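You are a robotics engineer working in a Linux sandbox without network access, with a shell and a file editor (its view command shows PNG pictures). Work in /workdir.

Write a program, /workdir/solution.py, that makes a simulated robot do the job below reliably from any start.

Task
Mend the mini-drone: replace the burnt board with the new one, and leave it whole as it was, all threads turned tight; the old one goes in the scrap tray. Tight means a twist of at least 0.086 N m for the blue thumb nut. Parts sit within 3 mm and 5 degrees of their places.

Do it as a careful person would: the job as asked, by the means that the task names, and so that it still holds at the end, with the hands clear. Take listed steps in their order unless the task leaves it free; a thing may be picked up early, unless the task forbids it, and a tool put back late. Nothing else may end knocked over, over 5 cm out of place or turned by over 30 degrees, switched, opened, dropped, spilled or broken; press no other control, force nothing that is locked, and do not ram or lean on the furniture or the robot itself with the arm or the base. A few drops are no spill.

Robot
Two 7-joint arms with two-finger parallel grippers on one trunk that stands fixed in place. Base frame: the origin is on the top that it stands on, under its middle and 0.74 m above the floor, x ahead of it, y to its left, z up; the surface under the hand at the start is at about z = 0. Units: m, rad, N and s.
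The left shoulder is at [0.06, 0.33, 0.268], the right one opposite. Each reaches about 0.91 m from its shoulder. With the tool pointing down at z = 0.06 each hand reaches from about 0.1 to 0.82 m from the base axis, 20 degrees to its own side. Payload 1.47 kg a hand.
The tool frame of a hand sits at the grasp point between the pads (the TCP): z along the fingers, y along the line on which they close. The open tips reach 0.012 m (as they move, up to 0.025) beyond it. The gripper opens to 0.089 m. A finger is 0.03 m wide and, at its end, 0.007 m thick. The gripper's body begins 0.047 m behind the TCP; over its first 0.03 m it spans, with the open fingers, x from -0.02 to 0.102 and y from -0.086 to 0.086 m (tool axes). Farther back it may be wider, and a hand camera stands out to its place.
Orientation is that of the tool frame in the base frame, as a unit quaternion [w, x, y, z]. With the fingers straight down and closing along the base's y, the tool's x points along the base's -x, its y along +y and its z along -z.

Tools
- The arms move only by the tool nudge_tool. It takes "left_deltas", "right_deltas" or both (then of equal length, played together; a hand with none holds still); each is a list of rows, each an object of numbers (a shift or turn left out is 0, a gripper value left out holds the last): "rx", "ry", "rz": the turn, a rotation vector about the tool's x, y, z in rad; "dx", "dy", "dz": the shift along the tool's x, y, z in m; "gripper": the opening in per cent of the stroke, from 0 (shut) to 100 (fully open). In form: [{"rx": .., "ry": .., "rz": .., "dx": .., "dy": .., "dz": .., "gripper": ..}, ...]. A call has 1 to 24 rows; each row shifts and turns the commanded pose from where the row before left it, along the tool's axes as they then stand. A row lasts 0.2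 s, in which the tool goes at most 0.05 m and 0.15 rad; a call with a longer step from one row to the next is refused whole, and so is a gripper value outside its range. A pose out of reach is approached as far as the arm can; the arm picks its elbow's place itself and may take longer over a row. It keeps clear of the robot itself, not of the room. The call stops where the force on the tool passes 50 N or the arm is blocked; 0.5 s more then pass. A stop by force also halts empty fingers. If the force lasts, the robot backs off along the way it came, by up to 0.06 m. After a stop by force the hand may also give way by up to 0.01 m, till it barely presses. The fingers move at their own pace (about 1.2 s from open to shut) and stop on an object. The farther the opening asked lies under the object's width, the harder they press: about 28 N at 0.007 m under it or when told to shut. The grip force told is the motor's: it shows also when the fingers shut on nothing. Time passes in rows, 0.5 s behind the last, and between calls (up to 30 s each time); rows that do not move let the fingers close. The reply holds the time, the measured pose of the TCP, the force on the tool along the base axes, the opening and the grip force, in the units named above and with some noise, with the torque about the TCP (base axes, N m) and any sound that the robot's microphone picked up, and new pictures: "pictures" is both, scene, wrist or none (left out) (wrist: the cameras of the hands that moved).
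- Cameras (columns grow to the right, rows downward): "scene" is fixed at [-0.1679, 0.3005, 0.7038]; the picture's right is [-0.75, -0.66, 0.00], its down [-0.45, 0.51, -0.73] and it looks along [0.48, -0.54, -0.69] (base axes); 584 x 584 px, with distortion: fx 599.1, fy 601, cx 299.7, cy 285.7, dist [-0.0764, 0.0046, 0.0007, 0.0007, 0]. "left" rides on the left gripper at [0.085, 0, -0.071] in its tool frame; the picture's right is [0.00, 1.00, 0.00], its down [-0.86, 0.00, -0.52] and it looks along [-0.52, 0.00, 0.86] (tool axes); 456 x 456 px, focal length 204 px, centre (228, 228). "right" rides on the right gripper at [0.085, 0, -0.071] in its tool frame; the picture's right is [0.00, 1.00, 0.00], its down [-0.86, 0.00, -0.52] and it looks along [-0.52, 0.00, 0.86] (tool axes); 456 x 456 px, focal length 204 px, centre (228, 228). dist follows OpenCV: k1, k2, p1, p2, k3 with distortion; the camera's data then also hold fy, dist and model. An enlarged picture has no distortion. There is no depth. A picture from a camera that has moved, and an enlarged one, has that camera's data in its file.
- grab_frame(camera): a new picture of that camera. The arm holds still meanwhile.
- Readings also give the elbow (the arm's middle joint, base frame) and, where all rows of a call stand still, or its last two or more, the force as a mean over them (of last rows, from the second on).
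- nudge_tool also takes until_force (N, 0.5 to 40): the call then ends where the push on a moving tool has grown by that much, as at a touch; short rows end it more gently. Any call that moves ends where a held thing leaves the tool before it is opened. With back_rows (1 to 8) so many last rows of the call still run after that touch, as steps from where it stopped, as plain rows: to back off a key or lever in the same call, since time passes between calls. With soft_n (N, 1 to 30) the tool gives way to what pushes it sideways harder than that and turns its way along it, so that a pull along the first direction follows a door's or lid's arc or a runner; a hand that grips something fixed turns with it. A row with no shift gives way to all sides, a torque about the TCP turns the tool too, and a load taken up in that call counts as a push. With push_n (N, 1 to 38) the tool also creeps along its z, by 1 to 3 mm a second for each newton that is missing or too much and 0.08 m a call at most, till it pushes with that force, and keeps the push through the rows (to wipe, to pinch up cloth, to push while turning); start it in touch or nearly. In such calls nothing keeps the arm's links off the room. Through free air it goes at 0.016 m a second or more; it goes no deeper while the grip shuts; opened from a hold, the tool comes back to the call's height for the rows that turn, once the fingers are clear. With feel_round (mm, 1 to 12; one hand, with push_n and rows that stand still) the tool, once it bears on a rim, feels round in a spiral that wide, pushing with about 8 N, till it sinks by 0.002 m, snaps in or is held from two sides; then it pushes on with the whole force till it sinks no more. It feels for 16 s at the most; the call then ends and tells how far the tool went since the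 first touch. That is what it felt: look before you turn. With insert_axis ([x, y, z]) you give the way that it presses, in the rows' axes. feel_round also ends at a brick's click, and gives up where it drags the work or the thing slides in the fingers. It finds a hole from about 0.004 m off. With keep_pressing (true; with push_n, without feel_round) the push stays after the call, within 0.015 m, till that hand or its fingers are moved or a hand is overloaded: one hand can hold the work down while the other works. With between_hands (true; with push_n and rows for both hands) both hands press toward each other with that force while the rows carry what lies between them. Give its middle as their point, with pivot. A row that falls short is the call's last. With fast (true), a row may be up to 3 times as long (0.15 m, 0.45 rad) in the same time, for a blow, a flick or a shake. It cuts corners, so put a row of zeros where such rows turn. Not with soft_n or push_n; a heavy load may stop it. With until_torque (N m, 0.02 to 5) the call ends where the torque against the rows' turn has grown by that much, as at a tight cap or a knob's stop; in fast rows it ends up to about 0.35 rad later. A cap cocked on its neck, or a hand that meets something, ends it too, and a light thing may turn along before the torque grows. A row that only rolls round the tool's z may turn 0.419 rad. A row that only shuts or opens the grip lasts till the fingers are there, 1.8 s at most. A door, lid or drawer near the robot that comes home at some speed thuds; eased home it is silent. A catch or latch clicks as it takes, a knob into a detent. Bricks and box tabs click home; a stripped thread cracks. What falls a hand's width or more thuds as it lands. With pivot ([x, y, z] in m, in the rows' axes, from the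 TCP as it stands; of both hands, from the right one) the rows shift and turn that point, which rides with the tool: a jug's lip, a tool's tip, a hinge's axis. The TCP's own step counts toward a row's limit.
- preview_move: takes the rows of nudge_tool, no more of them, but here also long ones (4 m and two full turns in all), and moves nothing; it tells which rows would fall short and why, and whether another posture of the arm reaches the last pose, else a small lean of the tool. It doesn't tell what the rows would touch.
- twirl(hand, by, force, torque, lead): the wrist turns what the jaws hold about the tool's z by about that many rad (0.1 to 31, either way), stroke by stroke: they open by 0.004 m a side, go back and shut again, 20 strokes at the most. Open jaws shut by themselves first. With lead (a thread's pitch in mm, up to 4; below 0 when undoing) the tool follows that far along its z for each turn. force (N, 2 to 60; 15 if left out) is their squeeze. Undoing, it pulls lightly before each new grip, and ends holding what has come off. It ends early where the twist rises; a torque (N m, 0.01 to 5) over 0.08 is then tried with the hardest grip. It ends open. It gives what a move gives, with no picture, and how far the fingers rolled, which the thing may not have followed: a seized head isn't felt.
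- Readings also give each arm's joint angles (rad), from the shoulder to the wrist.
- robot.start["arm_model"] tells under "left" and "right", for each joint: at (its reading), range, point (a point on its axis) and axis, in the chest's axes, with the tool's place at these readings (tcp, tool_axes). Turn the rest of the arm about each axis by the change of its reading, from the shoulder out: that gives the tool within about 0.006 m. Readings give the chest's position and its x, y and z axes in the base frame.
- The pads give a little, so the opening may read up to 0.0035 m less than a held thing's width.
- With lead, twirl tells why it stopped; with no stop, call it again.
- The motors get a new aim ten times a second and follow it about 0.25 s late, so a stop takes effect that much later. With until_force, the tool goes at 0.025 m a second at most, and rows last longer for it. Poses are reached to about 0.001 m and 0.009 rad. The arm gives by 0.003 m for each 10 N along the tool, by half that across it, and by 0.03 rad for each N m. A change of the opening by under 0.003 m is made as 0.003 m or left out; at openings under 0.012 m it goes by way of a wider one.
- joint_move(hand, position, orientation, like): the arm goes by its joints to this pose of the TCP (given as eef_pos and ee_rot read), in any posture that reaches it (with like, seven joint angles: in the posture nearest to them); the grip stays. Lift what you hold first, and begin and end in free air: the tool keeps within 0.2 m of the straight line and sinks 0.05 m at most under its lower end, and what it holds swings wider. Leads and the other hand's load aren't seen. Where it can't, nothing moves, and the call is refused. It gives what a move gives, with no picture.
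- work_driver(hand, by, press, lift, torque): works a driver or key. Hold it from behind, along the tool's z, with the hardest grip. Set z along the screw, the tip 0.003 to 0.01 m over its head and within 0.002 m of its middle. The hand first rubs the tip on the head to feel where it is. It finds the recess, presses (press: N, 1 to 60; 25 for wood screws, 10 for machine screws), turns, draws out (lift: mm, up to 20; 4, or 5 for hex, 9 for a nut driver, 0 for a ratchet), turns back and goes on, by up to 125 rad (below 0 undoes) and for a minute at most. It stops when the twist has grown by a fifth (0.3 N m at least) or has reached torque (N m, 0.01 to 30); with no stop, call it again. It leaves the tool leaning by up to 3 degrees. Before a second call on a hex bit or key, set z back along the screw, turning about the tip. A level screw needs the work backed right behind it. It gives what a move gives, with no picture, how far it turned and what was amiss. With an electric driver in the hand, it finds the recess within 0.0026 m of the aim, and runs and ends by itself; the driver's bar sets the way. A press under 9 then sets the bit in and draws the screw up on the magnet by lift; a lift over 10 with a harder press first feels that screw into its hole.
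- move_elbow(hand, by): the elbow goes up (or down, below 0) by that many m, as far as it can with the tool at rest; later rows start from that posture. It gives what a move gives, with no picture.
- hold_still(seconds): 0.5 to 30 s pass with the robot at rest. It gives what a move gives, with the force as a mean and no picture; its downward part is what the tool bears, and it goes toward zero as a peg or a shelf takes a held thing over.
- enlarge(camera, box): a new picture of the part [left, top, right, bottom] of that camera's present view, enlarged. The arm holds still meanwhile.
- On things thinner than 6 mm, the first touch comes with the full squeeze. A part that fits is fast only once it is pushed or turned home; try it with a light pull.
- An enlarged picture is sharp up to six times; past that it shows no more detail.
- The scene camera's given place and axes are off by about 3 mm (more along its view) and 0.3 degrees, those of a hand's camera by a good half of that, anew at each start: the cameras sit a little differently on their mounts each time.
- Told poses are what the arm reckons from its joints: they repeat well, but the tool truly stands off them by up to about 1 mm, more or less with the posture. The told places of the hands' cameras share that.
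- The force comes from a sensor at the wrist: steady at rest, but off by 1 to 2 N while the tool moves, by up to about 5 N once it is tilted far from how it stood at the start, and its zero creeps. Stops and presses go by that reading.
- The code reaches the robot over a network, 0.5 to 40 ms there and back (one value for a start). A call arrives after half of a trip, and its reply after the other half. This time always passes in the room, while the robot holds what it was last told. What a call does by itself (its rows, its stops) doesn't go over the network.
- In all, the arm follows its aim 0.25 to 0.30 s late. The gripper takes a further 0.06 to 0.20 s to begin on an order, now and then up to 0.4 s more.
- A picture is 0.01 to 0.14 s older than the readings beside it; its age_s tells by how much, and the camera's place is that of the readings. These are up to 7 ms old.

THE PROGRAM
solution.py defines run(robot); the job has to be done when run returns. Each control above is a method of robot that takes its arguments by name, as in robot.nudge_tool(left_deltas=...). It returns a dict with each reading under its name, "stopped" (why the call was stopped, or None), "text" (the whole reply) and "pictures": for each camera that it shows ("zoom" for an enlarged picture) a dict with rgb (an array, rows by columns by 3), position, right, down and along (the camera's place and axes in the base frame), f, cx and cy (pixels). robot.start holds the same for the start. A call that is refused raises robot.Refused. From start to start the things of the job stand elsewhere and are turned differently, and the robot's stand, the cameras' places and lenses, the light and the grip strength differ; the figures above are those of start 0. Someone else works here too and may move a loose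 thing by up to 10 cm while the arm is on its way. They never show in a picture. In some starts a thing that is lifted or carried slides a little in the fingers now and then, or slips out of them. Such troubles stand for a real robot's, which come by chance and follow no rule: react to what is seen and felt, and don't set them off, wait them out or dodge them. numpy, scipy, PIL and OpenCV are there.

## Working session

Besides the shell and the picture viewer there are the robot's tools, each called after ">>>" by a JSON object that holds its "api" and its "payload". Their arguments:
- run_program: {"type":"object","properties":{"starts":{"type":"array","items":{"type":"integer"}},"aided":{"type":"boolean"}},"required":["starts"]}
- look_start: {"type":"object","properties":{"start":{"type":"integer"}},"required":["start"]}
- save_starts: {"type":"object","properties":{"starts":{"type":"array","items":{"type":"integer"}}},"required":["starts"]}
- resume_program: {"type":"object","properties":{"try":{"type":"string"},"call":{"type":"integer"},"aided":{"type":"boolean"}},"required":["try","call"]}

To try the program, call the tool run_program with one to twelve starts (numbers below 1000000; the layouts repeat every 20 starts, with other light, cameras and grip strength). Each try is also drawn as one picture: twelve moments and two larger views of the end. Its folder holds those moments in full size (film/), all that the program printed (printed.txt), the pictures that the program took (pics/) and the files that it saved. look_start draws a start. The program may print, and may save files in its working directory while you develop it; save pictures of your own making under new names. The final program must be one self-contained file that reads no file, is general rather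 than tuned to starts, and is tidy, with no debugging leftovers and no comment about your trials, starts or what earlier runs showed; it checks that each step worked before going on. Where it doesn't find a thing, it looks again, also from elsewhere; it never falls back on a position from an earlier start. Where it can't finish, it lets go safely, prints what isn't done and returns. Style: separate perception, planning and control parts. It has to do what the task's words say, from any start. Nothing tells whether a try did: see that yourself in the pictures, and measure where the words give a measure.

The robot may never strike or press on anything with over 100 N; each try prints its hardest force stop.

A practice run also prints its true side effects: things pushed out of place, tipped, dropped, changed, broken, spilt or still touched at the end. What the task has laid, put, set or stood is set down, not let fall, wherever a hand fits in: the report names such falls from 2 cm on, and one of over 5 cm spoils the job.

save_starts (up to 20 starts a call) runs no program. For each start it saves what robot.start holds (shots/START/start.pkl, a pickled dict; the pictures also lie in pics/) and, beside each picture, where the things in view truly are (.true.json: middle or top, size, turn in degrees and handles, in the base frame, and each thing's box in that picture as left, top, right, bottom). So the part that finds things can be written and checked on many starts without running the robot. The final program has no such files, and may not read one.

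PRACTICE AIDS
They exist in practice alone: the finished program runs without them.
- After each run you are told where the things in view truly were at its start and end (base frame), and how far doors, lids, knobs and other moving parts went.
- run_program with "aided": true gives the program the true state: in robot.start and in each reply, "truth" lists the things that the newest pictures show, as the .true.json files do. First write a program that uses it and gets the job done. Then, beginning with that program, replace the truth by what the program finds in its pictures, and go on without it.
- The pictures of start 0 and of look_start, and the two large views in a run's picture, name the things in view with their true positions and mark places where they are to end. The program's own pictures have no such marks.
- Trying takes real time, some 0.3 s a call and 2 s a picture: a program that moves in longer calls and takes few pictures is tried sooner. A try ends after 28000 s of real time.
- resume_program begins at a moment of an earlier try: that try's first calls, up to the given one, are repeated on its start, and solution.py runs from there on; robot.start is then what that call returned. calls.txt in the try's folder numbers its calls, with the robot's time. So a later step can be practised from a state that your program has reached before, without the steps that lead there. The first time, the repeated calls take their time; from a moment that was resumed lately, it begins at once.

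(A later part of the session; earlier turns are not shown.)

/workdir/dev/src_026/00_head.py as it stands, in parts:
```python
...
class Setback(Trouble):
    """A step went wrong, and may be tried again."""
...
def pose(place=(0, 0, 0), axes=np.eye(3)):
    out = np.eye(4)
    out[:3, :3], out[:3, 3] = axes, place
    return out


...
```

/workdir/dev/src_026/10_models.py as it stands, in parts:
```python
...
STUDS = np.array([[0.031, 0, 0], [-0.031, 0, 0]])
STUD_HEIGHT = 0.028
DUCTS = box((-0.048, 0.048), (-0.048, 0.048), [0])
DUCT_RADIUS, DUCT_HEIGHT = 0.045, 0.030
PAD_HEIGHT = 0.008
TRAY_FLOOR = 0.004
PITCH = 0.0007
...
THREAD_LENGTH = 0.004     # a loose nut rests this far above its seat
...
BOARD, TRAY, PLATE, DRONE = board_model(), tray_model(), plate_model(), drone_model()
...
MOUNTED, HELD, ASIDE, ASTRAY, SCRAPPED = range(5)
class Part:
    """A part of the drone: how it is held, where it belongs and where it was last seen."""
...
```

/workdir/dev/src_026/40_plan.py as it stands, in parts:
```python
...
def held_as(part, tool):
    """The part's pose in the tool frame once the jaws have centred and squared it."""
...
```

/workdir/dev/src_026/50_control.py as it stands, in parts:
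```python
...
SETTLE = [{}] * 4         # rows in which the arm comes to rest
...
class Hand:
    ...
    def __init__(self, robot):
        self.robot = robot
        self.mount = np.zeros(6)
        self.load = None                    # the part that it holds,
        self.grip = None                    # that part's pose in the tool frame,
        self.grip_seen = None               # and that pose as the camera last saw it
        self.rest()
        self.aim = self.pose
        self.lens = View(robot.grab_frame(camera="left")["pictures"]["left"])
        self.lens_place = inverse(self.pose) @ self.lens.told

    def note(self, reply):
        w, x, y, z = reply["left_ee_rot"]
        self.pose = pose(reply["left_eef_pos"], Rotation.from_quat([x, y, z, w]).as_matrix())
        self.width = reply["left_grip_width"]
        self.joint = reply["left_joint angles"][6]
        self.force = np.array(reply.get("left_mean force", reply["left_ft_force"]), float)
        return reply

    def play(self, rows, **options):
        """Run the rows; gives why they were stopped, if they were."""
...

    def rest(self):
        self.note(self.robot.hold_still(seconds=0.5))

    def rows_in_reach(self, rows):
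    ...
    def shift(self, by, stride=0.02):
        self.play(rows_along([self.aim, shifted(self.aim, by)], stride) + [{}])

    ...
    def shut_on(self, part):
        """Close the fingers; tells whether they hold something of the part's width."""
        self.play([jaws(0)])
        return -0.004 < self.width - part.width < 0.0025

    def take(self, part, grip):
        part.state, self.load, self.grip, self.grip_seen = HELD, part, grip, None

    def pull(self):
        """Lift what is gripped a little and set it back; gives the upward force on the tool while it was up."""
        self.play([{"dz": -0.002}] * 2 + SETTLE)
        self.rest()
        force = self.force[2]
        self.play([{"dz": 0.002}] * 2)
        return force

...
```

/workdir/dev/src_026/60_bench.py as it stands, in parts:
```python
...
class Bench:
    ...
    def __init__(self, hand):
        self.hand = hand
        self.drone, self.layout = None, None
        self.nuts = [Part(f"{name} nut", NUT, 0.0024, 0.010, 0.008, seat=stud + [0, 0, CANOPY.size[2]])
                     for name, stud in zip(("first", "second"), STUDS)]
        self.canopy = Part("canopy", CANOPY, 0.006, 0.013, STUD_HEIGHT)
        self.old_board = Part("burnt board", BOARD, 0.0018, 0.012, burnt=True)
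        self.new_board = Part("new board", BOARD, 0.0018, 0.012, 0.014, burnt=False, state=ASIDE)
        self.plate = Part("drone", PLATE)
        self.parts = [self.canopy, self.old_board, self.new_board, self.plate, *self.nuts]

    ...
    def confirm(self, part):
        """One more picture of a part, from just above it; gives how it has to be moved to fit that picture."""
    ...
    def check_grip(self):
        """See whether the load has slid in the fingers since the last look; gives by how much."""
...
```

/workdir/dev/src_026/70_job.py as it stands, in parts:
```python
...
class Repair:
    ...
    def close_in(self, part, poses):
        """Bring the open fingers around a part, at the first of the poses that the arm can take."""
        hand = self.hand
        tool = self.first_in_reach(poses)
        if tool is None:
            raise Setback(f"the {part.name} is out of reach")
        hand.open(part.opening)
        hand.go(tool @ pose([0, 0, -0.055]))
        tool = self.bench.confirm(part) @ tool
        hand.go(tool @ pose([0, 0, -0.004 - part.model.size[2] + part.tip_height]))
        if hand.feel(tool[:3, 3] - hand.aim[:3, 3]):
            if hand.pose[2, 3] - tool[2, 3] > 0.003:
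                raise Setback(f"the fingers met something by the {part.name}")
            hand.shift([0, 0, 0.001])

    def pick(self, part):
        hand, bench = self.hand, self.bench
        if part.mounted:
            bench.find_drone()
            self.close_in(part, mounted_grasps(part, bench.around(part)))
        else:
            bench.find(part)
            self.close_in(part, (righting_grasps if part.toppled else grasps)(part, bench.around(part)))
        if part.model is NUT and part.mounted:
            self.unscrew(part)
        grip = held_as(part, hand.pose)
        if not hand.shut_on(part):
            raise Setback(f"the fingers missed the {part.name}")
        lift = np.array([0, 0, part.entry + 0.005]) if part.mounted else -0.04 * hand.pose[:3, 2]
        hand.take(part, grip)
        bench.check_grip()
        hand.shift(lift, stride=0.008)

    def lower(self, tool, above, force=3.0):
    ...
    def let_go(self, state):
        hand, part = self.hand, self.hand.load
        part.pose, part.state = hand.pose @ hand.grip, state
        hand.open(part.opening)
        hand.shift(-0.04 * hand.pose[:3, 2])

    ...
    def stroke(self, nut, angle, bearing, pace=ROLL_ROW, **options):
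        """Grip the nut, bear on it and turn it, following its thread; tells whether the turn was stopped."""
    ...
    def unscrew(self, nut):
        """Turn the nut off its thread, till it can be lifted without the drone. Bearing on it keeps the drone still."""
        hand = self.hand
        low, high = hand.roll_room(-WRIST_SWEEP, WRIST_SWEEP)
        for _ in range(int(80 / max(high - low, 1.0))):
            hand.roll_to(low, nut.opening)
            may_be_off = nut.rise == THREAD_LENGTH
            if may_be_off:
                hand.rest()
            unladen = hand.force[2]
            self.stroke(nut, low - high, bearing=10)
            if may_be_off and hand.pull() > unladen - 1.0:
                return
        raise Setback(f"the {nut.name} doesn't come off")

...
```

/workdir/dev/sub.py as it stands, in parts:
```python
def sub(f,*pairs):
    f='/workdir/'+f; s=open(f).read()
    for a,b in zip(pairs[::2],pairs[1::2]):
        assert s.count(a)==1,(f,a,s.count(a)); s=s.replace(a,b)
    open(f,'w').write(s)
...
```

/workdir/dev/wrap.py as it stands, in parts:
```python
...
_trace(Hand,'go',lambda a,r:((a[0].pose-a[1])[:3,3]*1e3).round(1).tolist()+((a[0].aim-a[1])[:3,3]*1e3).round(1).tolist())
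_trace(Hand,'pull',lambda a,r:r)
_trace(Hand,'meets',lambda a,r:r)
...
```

```bash
cd /workdir
cat dev/sub.py; cat > dev/ed.py <<'EOF'
from sub import *
sub('src/70_job.py','''        grip = held_as(part, hand.pose)
        if not hand.shut_on(part):
            raise Setback(f"the fingers missed the {part.name}")
        lift = np.array([0, 0, part.entry + 0.005]) if part.mounted else -0.04 * hand.pose[:3, 2]
        hand.take(part, grip)
        bench.check_grip()
        hand.shift(lift, stride=0.008)
''','''        grip, mounted, unladen = held_as(part, hand.pose), part.mounted, hand.weigh()
        if not hand.shut_on(part):
            raise Setback(f"the fingers missed the {part.name}")
        hand.take(part, grip)
        bench.check_grip()
        lift = np.array([0, 0, part.entry + 0.005]) if mounted else -0.04 * hand.pose[:3, 2]
        hand.shift(lift, stride=0.008)
        if hand.weigh() > unladen + DRONE_WEIGHT / 2:
            hand.shift(-lift, stride=0.004)
            self.let_go(MOUNTED if mounted else ASTRAY)
            raise Setback(f"the {part.name} is stuck, and lifts the drone with it")
''',
'''            may_be_off = nut.rise == THREAD_LENGTH
            if may_be_off:
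                hand.rest()
            unladen = hand.force[2]
            self.stroke(nut, low - high, bearing=10)
            if may_be_off and hand.pull() > unladen - 1.0:
                return
''','''            unladen = hand.weigh() if nut.rise == THREAD_LENGTH else None
            self.stroke(nut, low - high, bearing=10)
            if unladen is not None and hand.pull() < unladen + 1.0:
                return
''')
sub('src/50_control.py','''        self.force = np.array(reply.get("left_mean force", reply["left_ft_force"]), float)
''','',
'''    def rest(self):
        self.note(self.robot.hold_still(seconds=0.5))
''','''    def weigh(self):
        """Come to rest; gives the downward force on the tool."""
        reply = self.note(self.robot.hold_still(seconds=0.5))
        return -reply.get("left_mean force", reply["left_ft_force"])[2]
''',
'''        self.rest()
        self.aim = self.pose
''','''        self.note(robot.hold_still(seconds=0.5))
        self.aim = self.pose
''',
'''gives the upward force on the tool while it was up."""
        self.play([{"dz": -0.002}] * 2 + SETTLE)
        self.rest()
        force = self.force[2]
''','''gives the downward force on the tool while it was up."""
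        self.play([{"dz": -0.002}] * 2 + SETTLE)
        force = self.weigh()
''')
sub('src/10_models.py','''PAD_HEIGHT = 0.008
''','''DRONE_WEIGHT = 2.7        # N
PAD_HEIGHT = 0.008
''')
sub('src/60_bench.py','''Part("burnt board", BOARD, 0.0018, 0.012, burnt=True)''','''Part("burnt board", BOARD, 0.0018, 0.012, PIN_HEIGHT, burnt=True)''',
'''0.012, 0.014, burnt=False''','''0.012, PIN_HEIGHT, burnt=False''')
sub('src/10_models.py','''STUD_HEIGHT = 0.028
''','''STUD_HEIGHT, PIN_HEIGHT = 0.028, 0.014
''')
EOF
cd dev && python ed.py; cd ..; grep -n "\.force\|rest()" src/*.py; cat dev/d16.py; cat dev/d17.py
```

```text
def sub(f,*pairs):
    f='/workdir/'+f; s=open(f).read()
    for a,b in zip(pairs[::2],pairs[1::2]):
        assert s.count(a)==1,(f,a,s.count(a)); s=s.replace(a,b)
    open(f,'w').write(s)
def between(f,a,b,new):
    f='/workdir/'+f; s=open(f).read(); i=s.index(a); j=s.index(b,i) if b else len(s)
    open(f,'w').write(s[:i]+new+s[j:])
exec(open('dev/d15.py').read().split("def job")[0])
CASES=[('024_start6','DROP [ 312',(.345,-.106,.005)),('024_start7','DROP [ 301',(.303,-.153,.037)),('024_start11','DROP [ 294',(.274,-.108,.046)),('024_start19','DROP [ 344',(.325,-.123,.05)),('024_start1','DROP [ 171',(.194,-.279,.017))]
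def views_of(run,msg,p):
    L=open(f'runs/{run}/log.txt').read().split('\n'); i=[i for i,l in enumerate(L) if msg in l][0]
    ns=[int(l.split()[0]) for l in L[i:] if re.match(r'\d+ enlarge',l)]; out=[]
    for a,b in zip(ns,ns[1:]):
        if b-a==2:
            vs=[View(pic(run,n),mount(run)) for n in (a,b)]
            off=max(np.abs(v.project(np.array(p))-228).max() for v in vs)
            if off<170: out.append((off,(a,b),vs))
    return out
if __name__=='__main__':
    ims=[]
    for run,msg,p in CASES:
        o=sorted(views_of(run,msg,p),key=lambda x:x[0]); print(run,[(round(x[0]),x[1]) for x in o])
        if o: ims+=[v.rgb for v in o[0][2]]
    show(ims,4)
exec(open('dev/d16.py').read().split("if __name__=='__main__':\n    ims=[]\n    for run,msg")[0])
from scipy.optimize import least_squares
def under(p):
    m=Model('under',(34,34,9)); sx0,sx1,sy,sz,pz,gz,cx0,cx1,cy,cz,hb=p
    for side in(1,-1):
        m.wall(rectangle(*sorted((side*sx0,side*sx1)),-sy,sy),pz,sz,LIGHT)
        for end in(1,-1):
            m.edge(disc(end*12.75,side*12.75,3,16),gz,BLUE,facing=-1); m.edge(disc(end*12.75,side*12.75,1.42,10),gz,BLUE,hole=True)
    m.edge(rectangle(cx0,cx1,-cy,cy),cz,TEAL,hole=True,facing=-1); m.edge(rectangle(cx0,cx1,-cy,cy),pz,TEAL,hole=True,facing=1)
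    return m
p=np.array([12.8,17.28,8.82,8.9,5.8,8.9,-8,8,8,8,17.])
data=[]
for (run,msg,c),yaw,z in zip(CASES[:2],(64,34),(0,0.032)):
    for off,ns,vs in sorted(views_of(run,msg,c),key=lambda x:x[0])[:3]:
        best=max((fit(vs,under(p),level([c[0],c[1],z],np.radians(yaw+k*90)),FREE,3*MM) for k in range(2)),key=lambda x:x[1]); data.append([vs,best[0]]); print(run,ns,P(best[0]),best[1])
for it in range(4):
    m=under(p); E=[[find_edges(v,m,F,1.2*MM) for v in vs] for vs,F in data]; n0=len(m.samples)
    def res(q):
        mm=under(q); out=[]
        for (vs,F),es in zip(data,E):
            for v,e in zip(vs,es):
                a=m.edges_from(carry(inverse(F),v.eye))[0]; A=np.array(m.samples)[:,:3]; idx=[np.argmin(np.linalg.norm(A-x,axis=1)) for x in e[0]]
                B=np.array(mm.samples)[:,:3] if len(mm.samples)==n0 else A
                out.append(edge_misses(v,F,(B[idx],*e[1:]))[e[3]]*1e3)
        return np.r_[np.concatenate(out),(q-p)*0.1]
    p=least_squares(res,p,loss='cauchy',f_scale=0.2,diff_step=1e-5,max_nfev=6).x; print(p)
    for d in data: d[1],q=fit(d[0],under(p),d[1],FREE); print('  ',P(d[1]),round(q,2),end='')
    print()
show([overlay(v,under(p),F,2)[200:750,200:750] for vs,F in data[::3] for v in vs],4)
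```

```bash
cd /workdir; cat > dev/ed.py <<'EOF'
from sub import *
sub('src/70_job.py','''        grip, mounted, unladen = held_as(part, hand.pose), part.mounted, hand.weigh()
''','''        grip, mounted = held_as(part, hand.pose), part.mounted
''',
'''        if hand.weigh() > unladen + DRONE_WEIGHT / 2:
            hand.shift(-lift, stride=0.004)
            self.let_go(MOUNTED if mounted else ASTRAY)
''','''        if mounted and hand.weight() > DRONE_WEIGHT / 2:
            hand.shift(-lift, stride=0.004)
            self.let_go(MOUNTED)
''',
'''        tool = self.bench.confirm(part) @ tool
''','''        hand.tare()
        tool = self.bench.confirm(part) @ tool
''',
'''            unladen = hand.weigh() if nut.rise == THREAD_LENGTH else None
            self.stroke(nut, low - high, bearing=10)
            if unladen is not None and hand.pull() < unladen + 1.0:
                return
''','''            may_be_off = nut.rise == THREAD_LENGTH
            if may_be_off:
                hand.tare()
            self.stroke(nut, low - high, bearing=10)
            if may_be_off and hand.pull() < 1.0:
                return
''')
sub('src/50_control.py','''    def weigh(self):
        """Come to rest; gives the downward force on the tool."""
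        reply = self.note(self.robot.hold_still(seconds=0.5))
        return -reply.get("left_mean force", reply["left_ft_force"])[2]
''','''    def weight(self):
        """Come to rest; gives how much more the tool bears than at the last tare."""
        reply = self.note(self.robot.hold_still(seconds=0.5))
        return self.zero - reply.get("left_mean force", reply["left_ft_force"])[2]

    def tare(self):
        self.zero -= self.weight()
''',
'''        self.note(robot.hold_still(seconds=0.5))
        self.aim = self.pose
''','''        self.zero = 0.0                     # the upward force that the sensor tells with nothing in the hand
        self.tare()
        self.aim = self.pose
''',
'''gives the downward force on the tool while it was up."""
        self.play([{"dz": -0.002}] * 2 + SETTLE)
        force = self.weigh()
        self.play([{"dz": 0.002}] * 2)
        return force
''','''gives the weight on the tool while it was up."""
        self.play([{"dz": -0.002}] * 2 + SETTLE)
        weight = self.weight()
        self.play([{"dz": 0.002}] * 2)
        return weight
''')
EOF
cd dev && python ed.py; cd ..; grep -h "mean force" runs/029_start103/log.txt | head -1 | cut -c1-200; sed -i "s/^_trace(Hand,'pull',lambda a,r:r)/_trace(Hand,'weight',lambda a,r:round(r,2))/" dev/wrap.py; cat dev/d15.py; python dev/d16.py
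```

```text
exec(open('dev/d5.py').read().split("if __name__")[0])
import time
from multiprocessing import Pool
def pairs(run,a,b):
    L=open(f'runs/{run}/log.txt').read().split('\n')
    try:
        i=[i for i,l in enumerate(L) if a in l][0]; j=[j for j,l in enumerate(L) if j>i and b in l][0]
    except IndexError: return []
    ns=[int(l.split()[0]) for l in L[i:j] if re.match(r'\d+ enlarge',l)]
    return [(x,y) for x,y in zip(ns,ns[1:]) if y-x==2]
def job(a):
    run,ns,p,gr=a; cv2.setNumThreads(1)
    vs=[View(pic(run,n),mount(run)) for n in ns]
    c=vs[0].eye+vs[0].camera[:3,:3]@[*((228-vs[0].centre)/vs[0].focal),1]*1; s=c-vs[0].eye; c=vs[0].eye+s*(gr[0]+0.0065-vs[0].eye[2])/s[2]
    if flat_gap(c,p)>0.04: return None
    t=time.process_time(); F=recognise(vs,Part('b',BOARD,burnt=False),level([*c[:2],gr[0]+0.002],0),FREE,np.array(gr))
    return f"{run} {ns} {P(F) if F is not None else None} {support(vs,BOARD,F) if F is not None else 0:.2f} cpu {time.process_time()-t:.1f}"
if __name__=='__main__':
    jobs=[]; seen=set()
    for run,ns,p,D in pickle.load(open('dev/cases.pkl','rb')):
        if run in seen or int(run.split('start')[1])%20 not in (1,4,9,11): continue
        seen.add(run); jobs+=[(run,x,p,[0,0.008]) for x in pairs(run,'done: scrap','held_as')]
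    jobs+=[('024_start3',x,np.array([.296,-.082]),[0,.03,.033]) for x in pairs('024_start3','DROP [297',"isn't in view")]
    for r in Pool(4).map(job,jobs):
        if r: print(r)
024_start6 [(7, (242, 244)), (9, (300, 302)), (20, (390, 392)), (20, (283, 285)), (20, (326, 328)), (29, (379, 381)), (31, (310, 312)), (123, (291, 293)), (133, (232, 234)), (144, (355, 357))]
024_start7 [(9, (465, 467)), (10, (401, 403)), (11, (343, 345)), (12, (317, 319)), (26, (375, 377)), (28, (439, 441)), (34, (332, 334)), (38, (454, 456)), (41, (390, 392)), (135, (416, 418)), (160, (366, 368))]
024_start11 [(19, (375, 377)), (20, (252, 254)), (21, (301, 303)), (26, (391, 393)), (31, (269, 271)), (47, (401, 403)), (49, (274, 276)), (50, (327, 329)), (65, (332, 334)), (130, (232, 234)), (140, (380, 382)), (142, (292, 294)), (149, (316, 318)), (149, (306, 308)), (151, (370, 372)), (153, (242, 244))]
024_start19 [(47, (254, 256)), (137, (229, 231)), (143, (307, 309)), (147, (376, 378)), (170, (288, 290))]
024_start1 [(51, (398, 400)), (62, (528, 530)), (63, (462, 464))]
```

View /workdir/view/a.png

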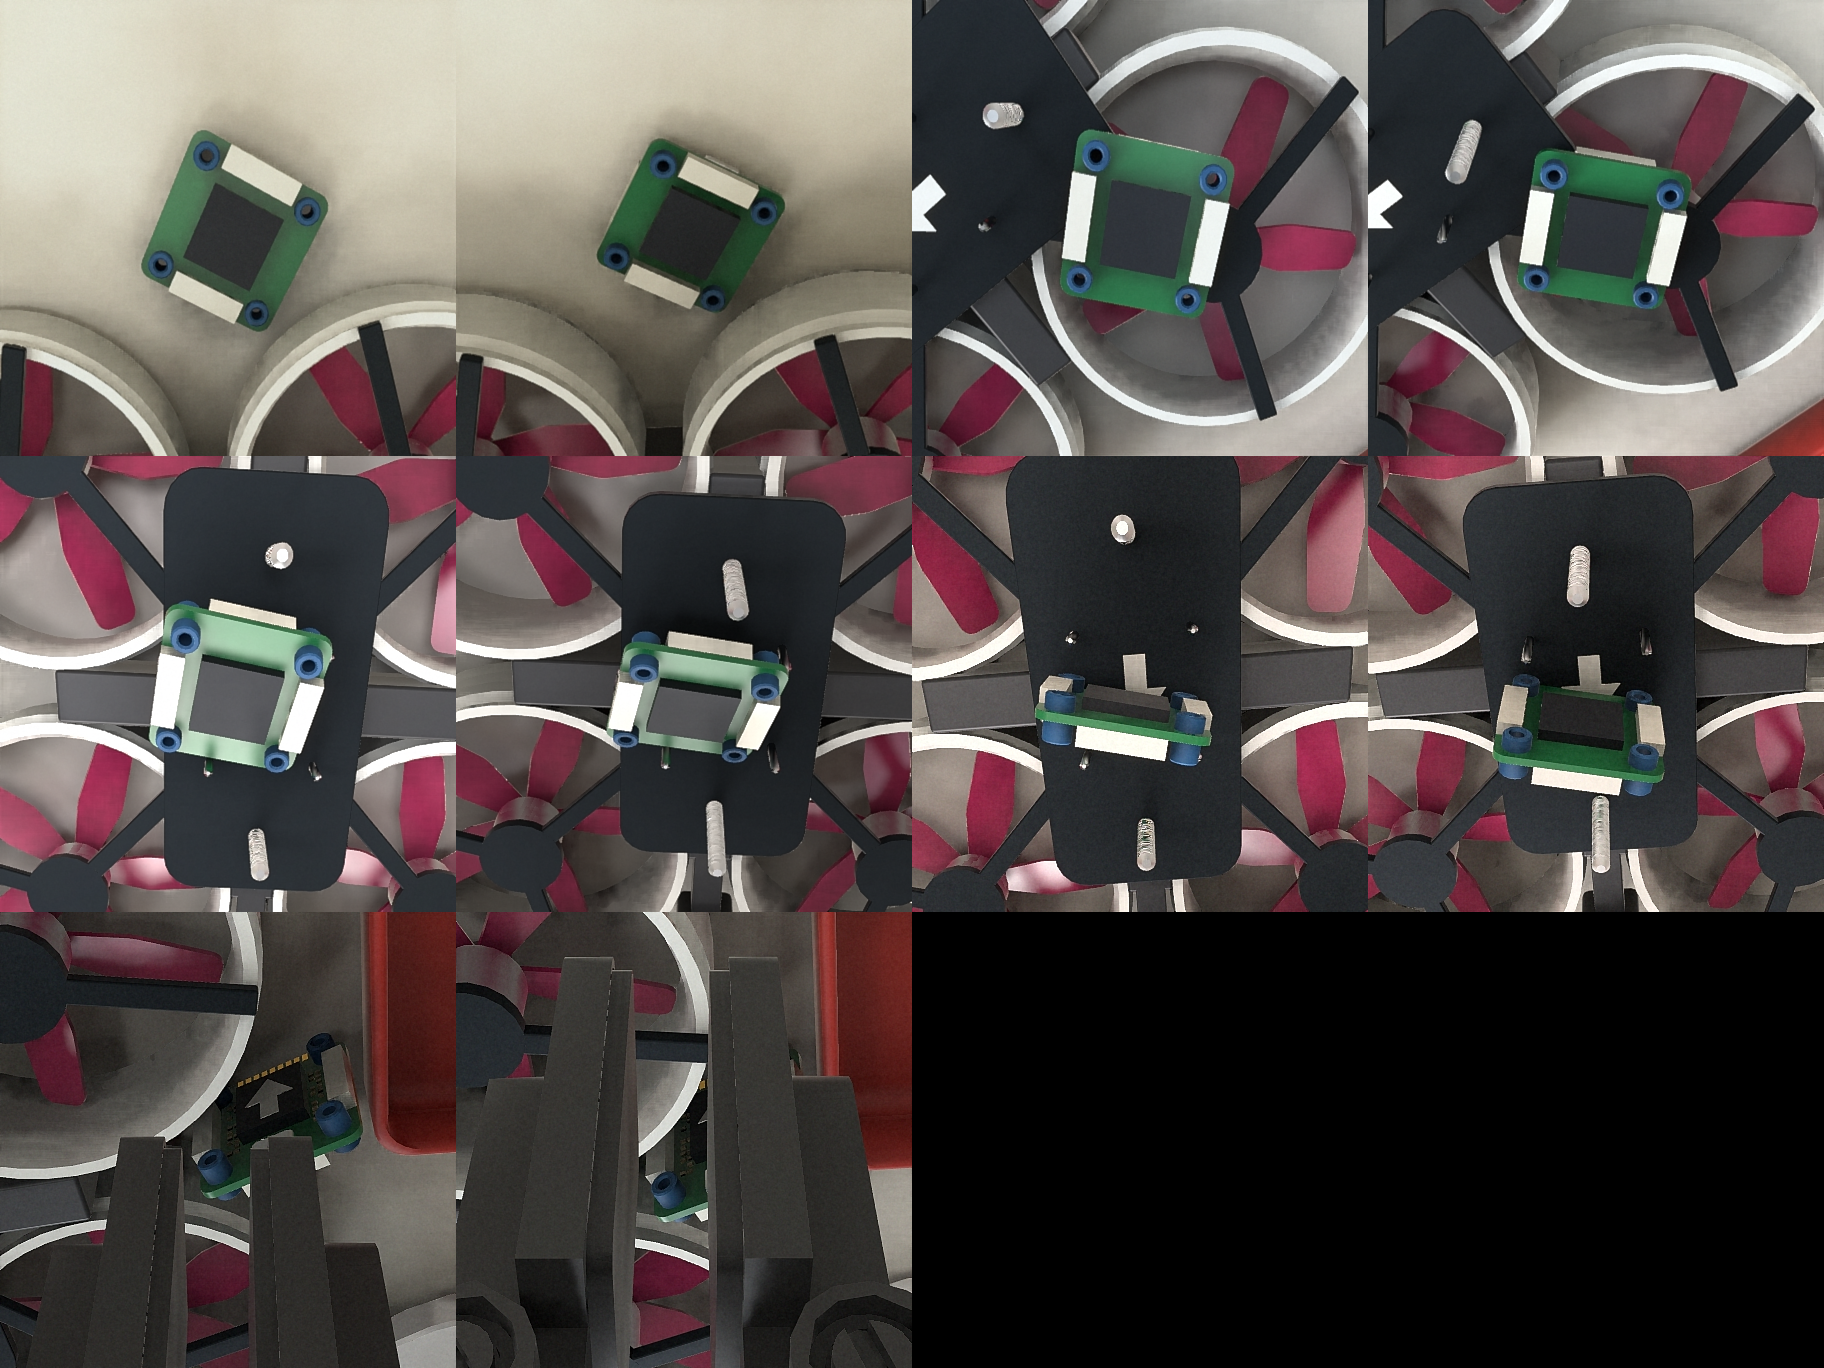

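```bash
cd /workdir; ls; ls src dev; wc -l src/*.py; cat build.sh
```

```text
__pycache__
build.sh
dev
layouts.txt
pics
runs
shots
solution.py
src
start0
view
dev:
60_job_old.txt
audit.py
base.py
cases.pkl
ctx.sh
d1.py
d10.py
d11.py
d12.py
d13.py
d14.py
d15.py
d16.py
d17.py
d2.py
d3.py
d4.py
d5.py
d6.py
d7.py
d8.py
d9.py
e1.py
e2.py
e3.py
e4.py
e5.py
e6.py
e7.py
ed.py
hold.py
kin.py
lg.sh
lg2.sh
lib.py
maps.py
sheet.py
src_026
sub.py
t1.py
tl.sh
tt.py
v.py
v2.py
wrap.py
x1.py
x10.py
x2.py
x3.py
x4.py
x5.py
x6.py
x7.py
x8.py
x9.py

src:
00_head.py
10_models.py
20_fit.py
30_table.py
40_plan.py
50_control.py
60_bench.py
70_job.py
  107 src/00_head.py
  243 src/10_models.py
  143 src/20_fit.py
  264 src/30_table.py
  319 src/40_plan.py
  267 src/50_control.py
  207 src/60_bench.py
  329 src/70_job.py
 1879 total
#!/bin/sh
# ./build.sh [dev/extra.py ...] : src/*.py (+ extras) -> solution.py
cd /workdir && cat src/*.py "$@" > solution.py && python -m py_compile solution.py && wc -l solution.py
```

```bash
cd /workdir; for f in src/*.py; do echo "=== $f"; done; cat src/$(ls src | sed -n 1p); cat src/$(ls src | sed -n 2p)
```

```text
=== src/00_head.py
=== src/10_models.py
=== src/20_fit.py
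=== src/30_table.py
=== src/40_plan.py
=== src/50_control.py
=== src/60_bench.py
=== src/70_job.py
"""Mend the mini-drone: swap its burnt board for the new one and close it up again.

The left hand does the work; the right one holds the drone down while the nuts are screwed on.

Parts of this file:
  geometry    rigid poses as 4 x 4 matrices
  models      shapes and sizes of the parts
  perception  colour maps of the table, and edge fits of the models in close pictures
  planning    arm postures, free places on the table and grasps
  control     guarded moves, grips and screwing strokes
  tracking    looking for the parts, and noting where they are
  job         the steps of the repair, each one checked before the next
"""
import collections
import copy
import itertools
import re

import cv2
import numpy as np
from scipy.spatial.transform import Rotation

MM = 1e-3


class Trouble(Exception):
    """The job can't be finished."""


class Setback(Trouble):
    """A step went wrong, and may be tried again."""


# ======================================================================================
# Geometry
# ======================================================================================

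def turn(vector):
    return Rotation.from_rotvec(vector).as_matrix()


def turn_vector(matrix):
    return Rotation.from_matrix(matrix[:3, :3]).as_rotvec()


def pose(place=(0, 0, 0), axes=np.eye(3)):
    out = np.eye(4)
    out[:3, :3], out[:3, 3] = axes, place
    return out


def level(place, yaw):
    return pose(place, turn([0, 0, yaw]))


def inverse(frame):
    return np.linalg.inv(frame)


def carry(frame, points):
    return np.asarray(points, float) @ frame[:3, :3].T + frame[:3, 3]


def shifted(frame, by):
    return pose(frame[:3, 3] + by, frame[:3, :3])


def raised(frame, by):
    return shifted(frame, [0, 0, by])


def box(x_range, y_range, z_range):
    return np.array(list(itertools.product(x_range, y_range, z_range)))


def wrap(angle):
    return (angle + np.pi) % (2 * np.pi) - np.pi


def heading(angle):
    return np.array([np.cos(angle), np.sin(angle), 0.0])


def yaw_of(frame):
    return np.arctan2(frame[1, 0], frame[0, 0])


def tilt_of(frame):
    return np.arccos(np.clip(frame[2, 2], -1, 1))


def flat_gap(a, b):
    return float(np.hypot(a[0] - b[0], a[1] - b[1]))


HALF_TURN = level([0, 0, 0], np.pi)
FINGERS_DOWN = np.diag([-1.0, 1.0, -1.0])


def tool_pose(place, yaw):
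    """Fingers straight down; the hand camera stands behind the TCP and looks toward yaw."""
    return pose(place, turn([0, 0, yaw]) @ FINGERS_DOWN)


def tool_yaw(frame):
    return np.arctan2(-frame[0, 1], frame[1, 1])


# ======================================================================================
# Models (millimetres; origin in the middle of the underside, x toward the drone's nose)
# ======================================================================================

PLATE_Z = 0.033           # the drone's top plate above the table
STUDS = np.array([[0.031, 0, 0], [-0.031, 0, 0]])
STUD_HEIGHT, PIN_HEIGHT = 0.028, 0.014
DUCTS = box((-0.048, 0.048), (-0.048, 0.048), [0])
DUCT_RADIUS, DUCT_HEIGHT = 0.045, 0.030
DRONE_WEIGHT = 2.7        # N
PAD_HEIGHT = 0.008
TRAY_FLOOR = 0.004
PITCH = 0.0007
THREAD_LEAD = PITCH / (2 * np.pi)       # per radian
THREAD_LENGTH = 0.004     # a loose nut rests this far above its seat

# Mixes of red, green and blue that are high on one side of an edge and low on the other.
LIGHT, TEAL, BLUE, GOLD, RED = range(5)
MIXES = np.array([[0.33, 0.34, 0.33], [-1.0, 1.4, -0.4], [0.0, -1.0, 1.0], [0.7, 0.3, -0.6], [1.0, -0.6, -0.4]],
                 np.float32)


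def rectangle(x0, x1, y0, y1):
    return np.array([[x0, y0], [x1, y0], [x1, y1], [x0, y1]], float)


def disc(x, y, radius, corners=24):
    angle = np.arange(corners) * 2 * np.pi / corners
    return np.c_[x + radius * np.cos(angle), y + radius * np.sin(angle)]


def rounded(half_x, half_y, radius):
    arcs = []
    for quarter, (sx, sy) in enumerate([(1, 1), (-1, 1), (-1, -1), (1, -1)]):
        angle = (quarter + np.linspace(0, 1, 7)) * np.pi / 2
        arcs.append(np.c_[sx * (half_x - radius) + radius * np.cos(angle),
                          sy * (half_y - radius) + radius * np.sin(angle)])
    return np.vstack(arcs)


def arrow(tail, neck, tip, shaft, head):
    return np.array([[tail, -shaft], [neck, -shaft], [neck, -head], [tip, 0],
                     [neck, head], [neck, shaft], [tail, shaft]], float)


class Model:
    """The edges of a part that a camera can find, and a plain painting of it from above.

    Each edge sample has a place, a tangent with the higher value of its colour mix on the
    left, and may be seen only from eyes that face (+1) or don't face (-1) its wall.
    """

    def __init__(self, name, size):
        self.name, self.size = name, np.array(size) * MM
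        self.samples, self.posts, self.paints = [], [], []

    def edge(self, outline, z, mix, step=1.5, hole=False, facing=0):
        for a, b in zip(outline, np.roll(outline, -1, axis=0)):
            length = np.linalg.norm(b - a)
            count = max(1, int(length / step + 0.01))
            along = (b - a) / length
            for point in a + np.outer((np.arange(count) + 0.5) / count, b - a):
                self.samples.append([*(point * MM), z * MM, *(-along if hole else along), 0, mix, facing])

    def wall(self, outline, bottom, top, mix, step=1.5):
        """The silhouette of an upright prism."""
        self.edge(outline, top, mix, step, facing=-1)
        self.edge(outline, bottom, mix, step, facing=1)

    def post(self, x, y, radius, bottom, top, mix):
        """The two sides of an upright cylinder."""
        self.posts.append((np.array([x, y]) * MM, radius * MM, np.arange(bottom, top, 1.0) * MM, mix))

    def paint(self, outline, colour):
        self.paints.append((outline * MM, colour))

    def edges_from(self, eye):
        """Places, tangents and mixes of the edges that an eye (in the part's frame) sees."""
        rows = np.array(self.samples).reshape(-1, 8)
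        sight = eye - rows[:, :3]
        faces = (rows[:, 4] * sight[:, 0] - rows[:, 3] * sight[:, 1]) / np.linalg.norm(sight, axis=1)
        rows = [rows[(rows[:, 7] == 0) | (rows[:, 7] * faces > 0.03)]]
        for middle, radius, heights, mix in self.posts:
            toward = eye[:2] - middle
            if np.linalg.norm(toward) > 0.25 * eye[2]:
                side = np.array([-toward[1], toward[0]]) / np.linalg.norm(toward)
                rows += [[[*(middle + sign * radius * side), z, 0, 0, sign, mix, 0] for z in heights]
                         for sign in (1, -1)]
        rows = np.vstack(rows)
        return rows[:, :3], rows[:, 3:6], rows[:, 6].astype(int)

    def picture(self, yaw, grain):
        """The painting turned by yaw, at grain metres a pixel, and its mask."""
        fine = 4
        half = int(max(np.linalg.norm(outline, axis=1).max() for outline, _ in self.paints) / grain) + 1
        canvas = np.zeros(((2 * half + 1) * fine,) * 2 + (4,), np.uint8)
        for outline, colour in self.paints:
            points = (outline @ turn([0, 0, yaw])[:2, :2].T / grain + half + 0.5) * fine - 0.5
            cv2.fillPoly(canvas, [np.round(points).astype(np.int32)], (*colour, 255))
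        canvas = cv2.resize(canvas, (2 * half + 1,) * 2, interpolation=cv2.INTER_AREA).astype(np.float32)
        return canvas[..., :3], (canvas[..., 3] > 250).astype(np.float32)


class Turned(Model):
    """A bored stack of cylinders, each (radius, bottom, top), that may be seen from any side."""

    def __init__(self, name, size, drums, bore, mix):
        super().__init__(name, size)
        self.drums, self.bore, self.mix = np.array(drums) * MM, bore * MM, mix

    @staticmethod
    def pierced(drum, eye, points):
        """Whether the lines from the eye through the points pass through the drum."""
        sight = points - eye
        ends = np.sort((drum[1:] - eye[2]) / (sight[:, 2:] + 1e-9), axis=1)
        nearest = np.clip(-sight[:, :2] @ eye[:2] / ((sight[:, :2] ** 2).sum(1) + 1e-12), *ends.T)
        return np.linalg.norm(eye[:2] + nearest[:, None] * sight[:, :2], axis=1) < drum[0] + 0.3 * MM

    def edges_from(self, eye):
        outward = np.c_[disc(0, 0, 1, 48), np.zeros(48)]
        around, across = np.cross([0, 0, 1], outward), np.cross([0, 0, 1], eye)
        distance, edges = np.linalg.norm(eye), []
        for index, (radius, bottom, top) in enumerate(self.drums):
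            rows = []
            for z, facing in ((top, -1), (bottom, 1)):
                rim, above = radius * outward + [0, 0, z], np.sign(eye[2] - z)
                rows += list(np.c_[rim, above * around][facing * above * ((eye - rim) * outward).sum(1) > 0.03 * distance])
            if np.linalg.norm(across) > 0.25 * distance:
                rows += [[*(sign * radius * across[:2] / np.linalg.norm(across)), z, 0, 0, sign]
                         for sign in (1, -1) for z in np.arange(bottom + 0.6 * MM, top, MM)]
            rows = np.array(rows).reshape(-1, 6)
            for other in np.delete(self.drums, index, axis=0):
                rows = rows[~self.pierced(other, eye, rows[:, :3])]
            edges.append(rows)
        z = self.size[2] * (eye[2] > 0)
        if abs(eye[2] - z) > 0.35 * distance:
            edges.append(np.c_[self.bore * outward + [0, 0, z], -np.sign(eye[2]) * around][::2])
        rows = np.vstack(edges)
        return rows[:, :3], rows[:, 3:], np.full(len(rows), self.mix)


def board_model():
    board = Model("board", (34, 34, 9))
    board.paint(rounded(17, 17, 3.5), (25, 70, 45))
    board.paint(rectangle(-6.5, 10.5, -7.5, 7.5), (30, 30, 36))
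    board.paint(rectangle(-17, -11.2, -4.3, 4.3), (130, 130, 130))
    board.paint(rectangle(14.6, 17, -8.5, 8.5), (140, 125, 50))
    mark = arrow(-4.63, 1.2, 8.72, 2.08, 5.77)
    board.paint(mark, (195, 190, 180))
    board.edge(mark, 7.9, LIGHT, step=0.8)
    for side in (1, -1):
        socket = rectangle(-8.82, 8.82, *sorted((side * 12.8, side * 17.28)))
        board.paint(socket, (185, 180, 165))
        board.wall(socket, 4.8, 8.7, LIGHT)
        for end in (1, -1):
            board.paint(disc(end * 12.75, side * 12.75, 3), (25, 55, 95))
            board.edge(disc(end * 12.75, side * 12.75, 3, 16), 8.8, BLUE, facing=-1)
            board.edge(disc(end * 12.75, side * 12.75, 1.42, 10), 8.8, BLUE, hole=True)
    for y in np.arange(-4, 5) * 1.98:
        board.edge(rectangle(14.77, 17.19, y - 0.66, y + 0.66), 4.8, GOLD, step=2)
    return board


def canopy_model(vents):
    canopy = Model("canopy", (84, 45, 20))
    canopy.wall(rounded(42.08, 22.55, 9), 0, 20, TEAL, step=3)
    for x in np.arange(-15, 16, 6) if vents else ():
        canopy.edge(rectangle(x - 1.2, x + 1.2, -14, 14), 20, TEAL, step=3, hole=True)
    return canopy


def tray_model():
    tray = Model("tray", (100, 100, 22))
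    tray.wall(rounded(50.1, 50.1, 8), 2, 20.5, RED, step=4)
    return tray


def plate_model():
    """The drone's bare top plate, with its studs and its arrow."""
    plate = Model("plate", (91, 48, 28))
    plate.edge(rounded(45.3, 24, 9), 0, LIGHT, step=3, hole=True, facing=-1)
    for end in (1, -1):
        plate.post(end * 31, 0, 2.14, 3, 25, LIGHT)
        plate.wall(disc(end * 31, 0, 2.1, 20), 0, 27, LIGHT)
    mark = arrow(-8.24, -1.02, 8.36, 2.61, 7.2)
    plate.paint(rectangle(-20, 20, -20, 20), (40, 42, 50))
    plate.paint(mark, (220, 220, 220))
    plate.edge(mark, 0.35, LIGHT, step=0.8)
    return plate


def drone_model():
    """The ducted frame as it looks from above, with or without what sits on its plate."""
    drone = Model("drone", (190, 190, 33))
    drone.paint(disc(0, 0, 70), (110, 105, 100))
    for x, y in rectangle(-48, 48, -48, 48):
        drone.paint(disc(x, y, 52), (150, 145, 135))
    drone.paint(rectangle(-8, 8, -55, 55), (55, 55, 58))
    for x, y in rectangle(-48, 48, -48, 48):
        drone.paint(disc(x, y, 47), (175, 172, 168))
        drone.paint(disc(x, y, 43), (105, 92, 90))
        drone.paint(disc(x, y, 32), (95, 58, 68))
        drone.paint(disc(x, y, 12), (28, 28, 32))
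    drone.paint(rounded(45, 24, 9), (32, 48, 52))
    return drone


BOARD, TRAY, PLATE, DRONE = board_model(), tray_model(), plate_model(), drone_model()
CANOPY, CANOPY_SHELL = canopy_model(vents=True), canopy_model(vents=False)
NUT = Turned("thumb nut", (16, 16, 12), [(8.06, 3.9, 11.35), (5.5, 0.3, 3.9)], 2.4, BLUE)


MOUNTED, HELD, ASIDE, ASTRAY, SCRAPPED = range(5)


class Part:
    """A part of the drone: how it is held, where it belongs and where it was last seen."""

    def __init__(self, name, model, tip_height=0.0, gap=0.0, entry=0.0, seat=(0, 0, 0), burnt=None, state=MOUNTED):
        self.name, self.model, self.burnt, self.state = name, model, burnt, state
        self.width = model.size[1]
        self.opening = self.width + gap
        self.tip_height = tip_height        # of the fingertips over its underside
        self.entry = entry                  # height over its seat at which it meets its pins or studs
        self.seat = level(seat, 0)          # in the frame of the drone's plate
        self.quarters = {NUT: np.arange(8) / 2, CANOPY: (0, 2)}.get(model, range(4))
        self.leeway = {NUT: 0.0014, CANOPY: 0.004}.get(model, 0.003)      # one that stops no higher over its seat is in
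        self.pose = None
        self.rise = 0.0                     # how far a nut stands up its thread
        self.tight = False

    @property
    def mounted(self):
        return self.state == MOUNTED

    @property
    def middle(self):
        return carry(self.pose, [0, 0, self.model.size[2] / 2])

    @property
    def toppled(self):
        return self.model is NUT and tilt_of(self.pose) > 0.5
```

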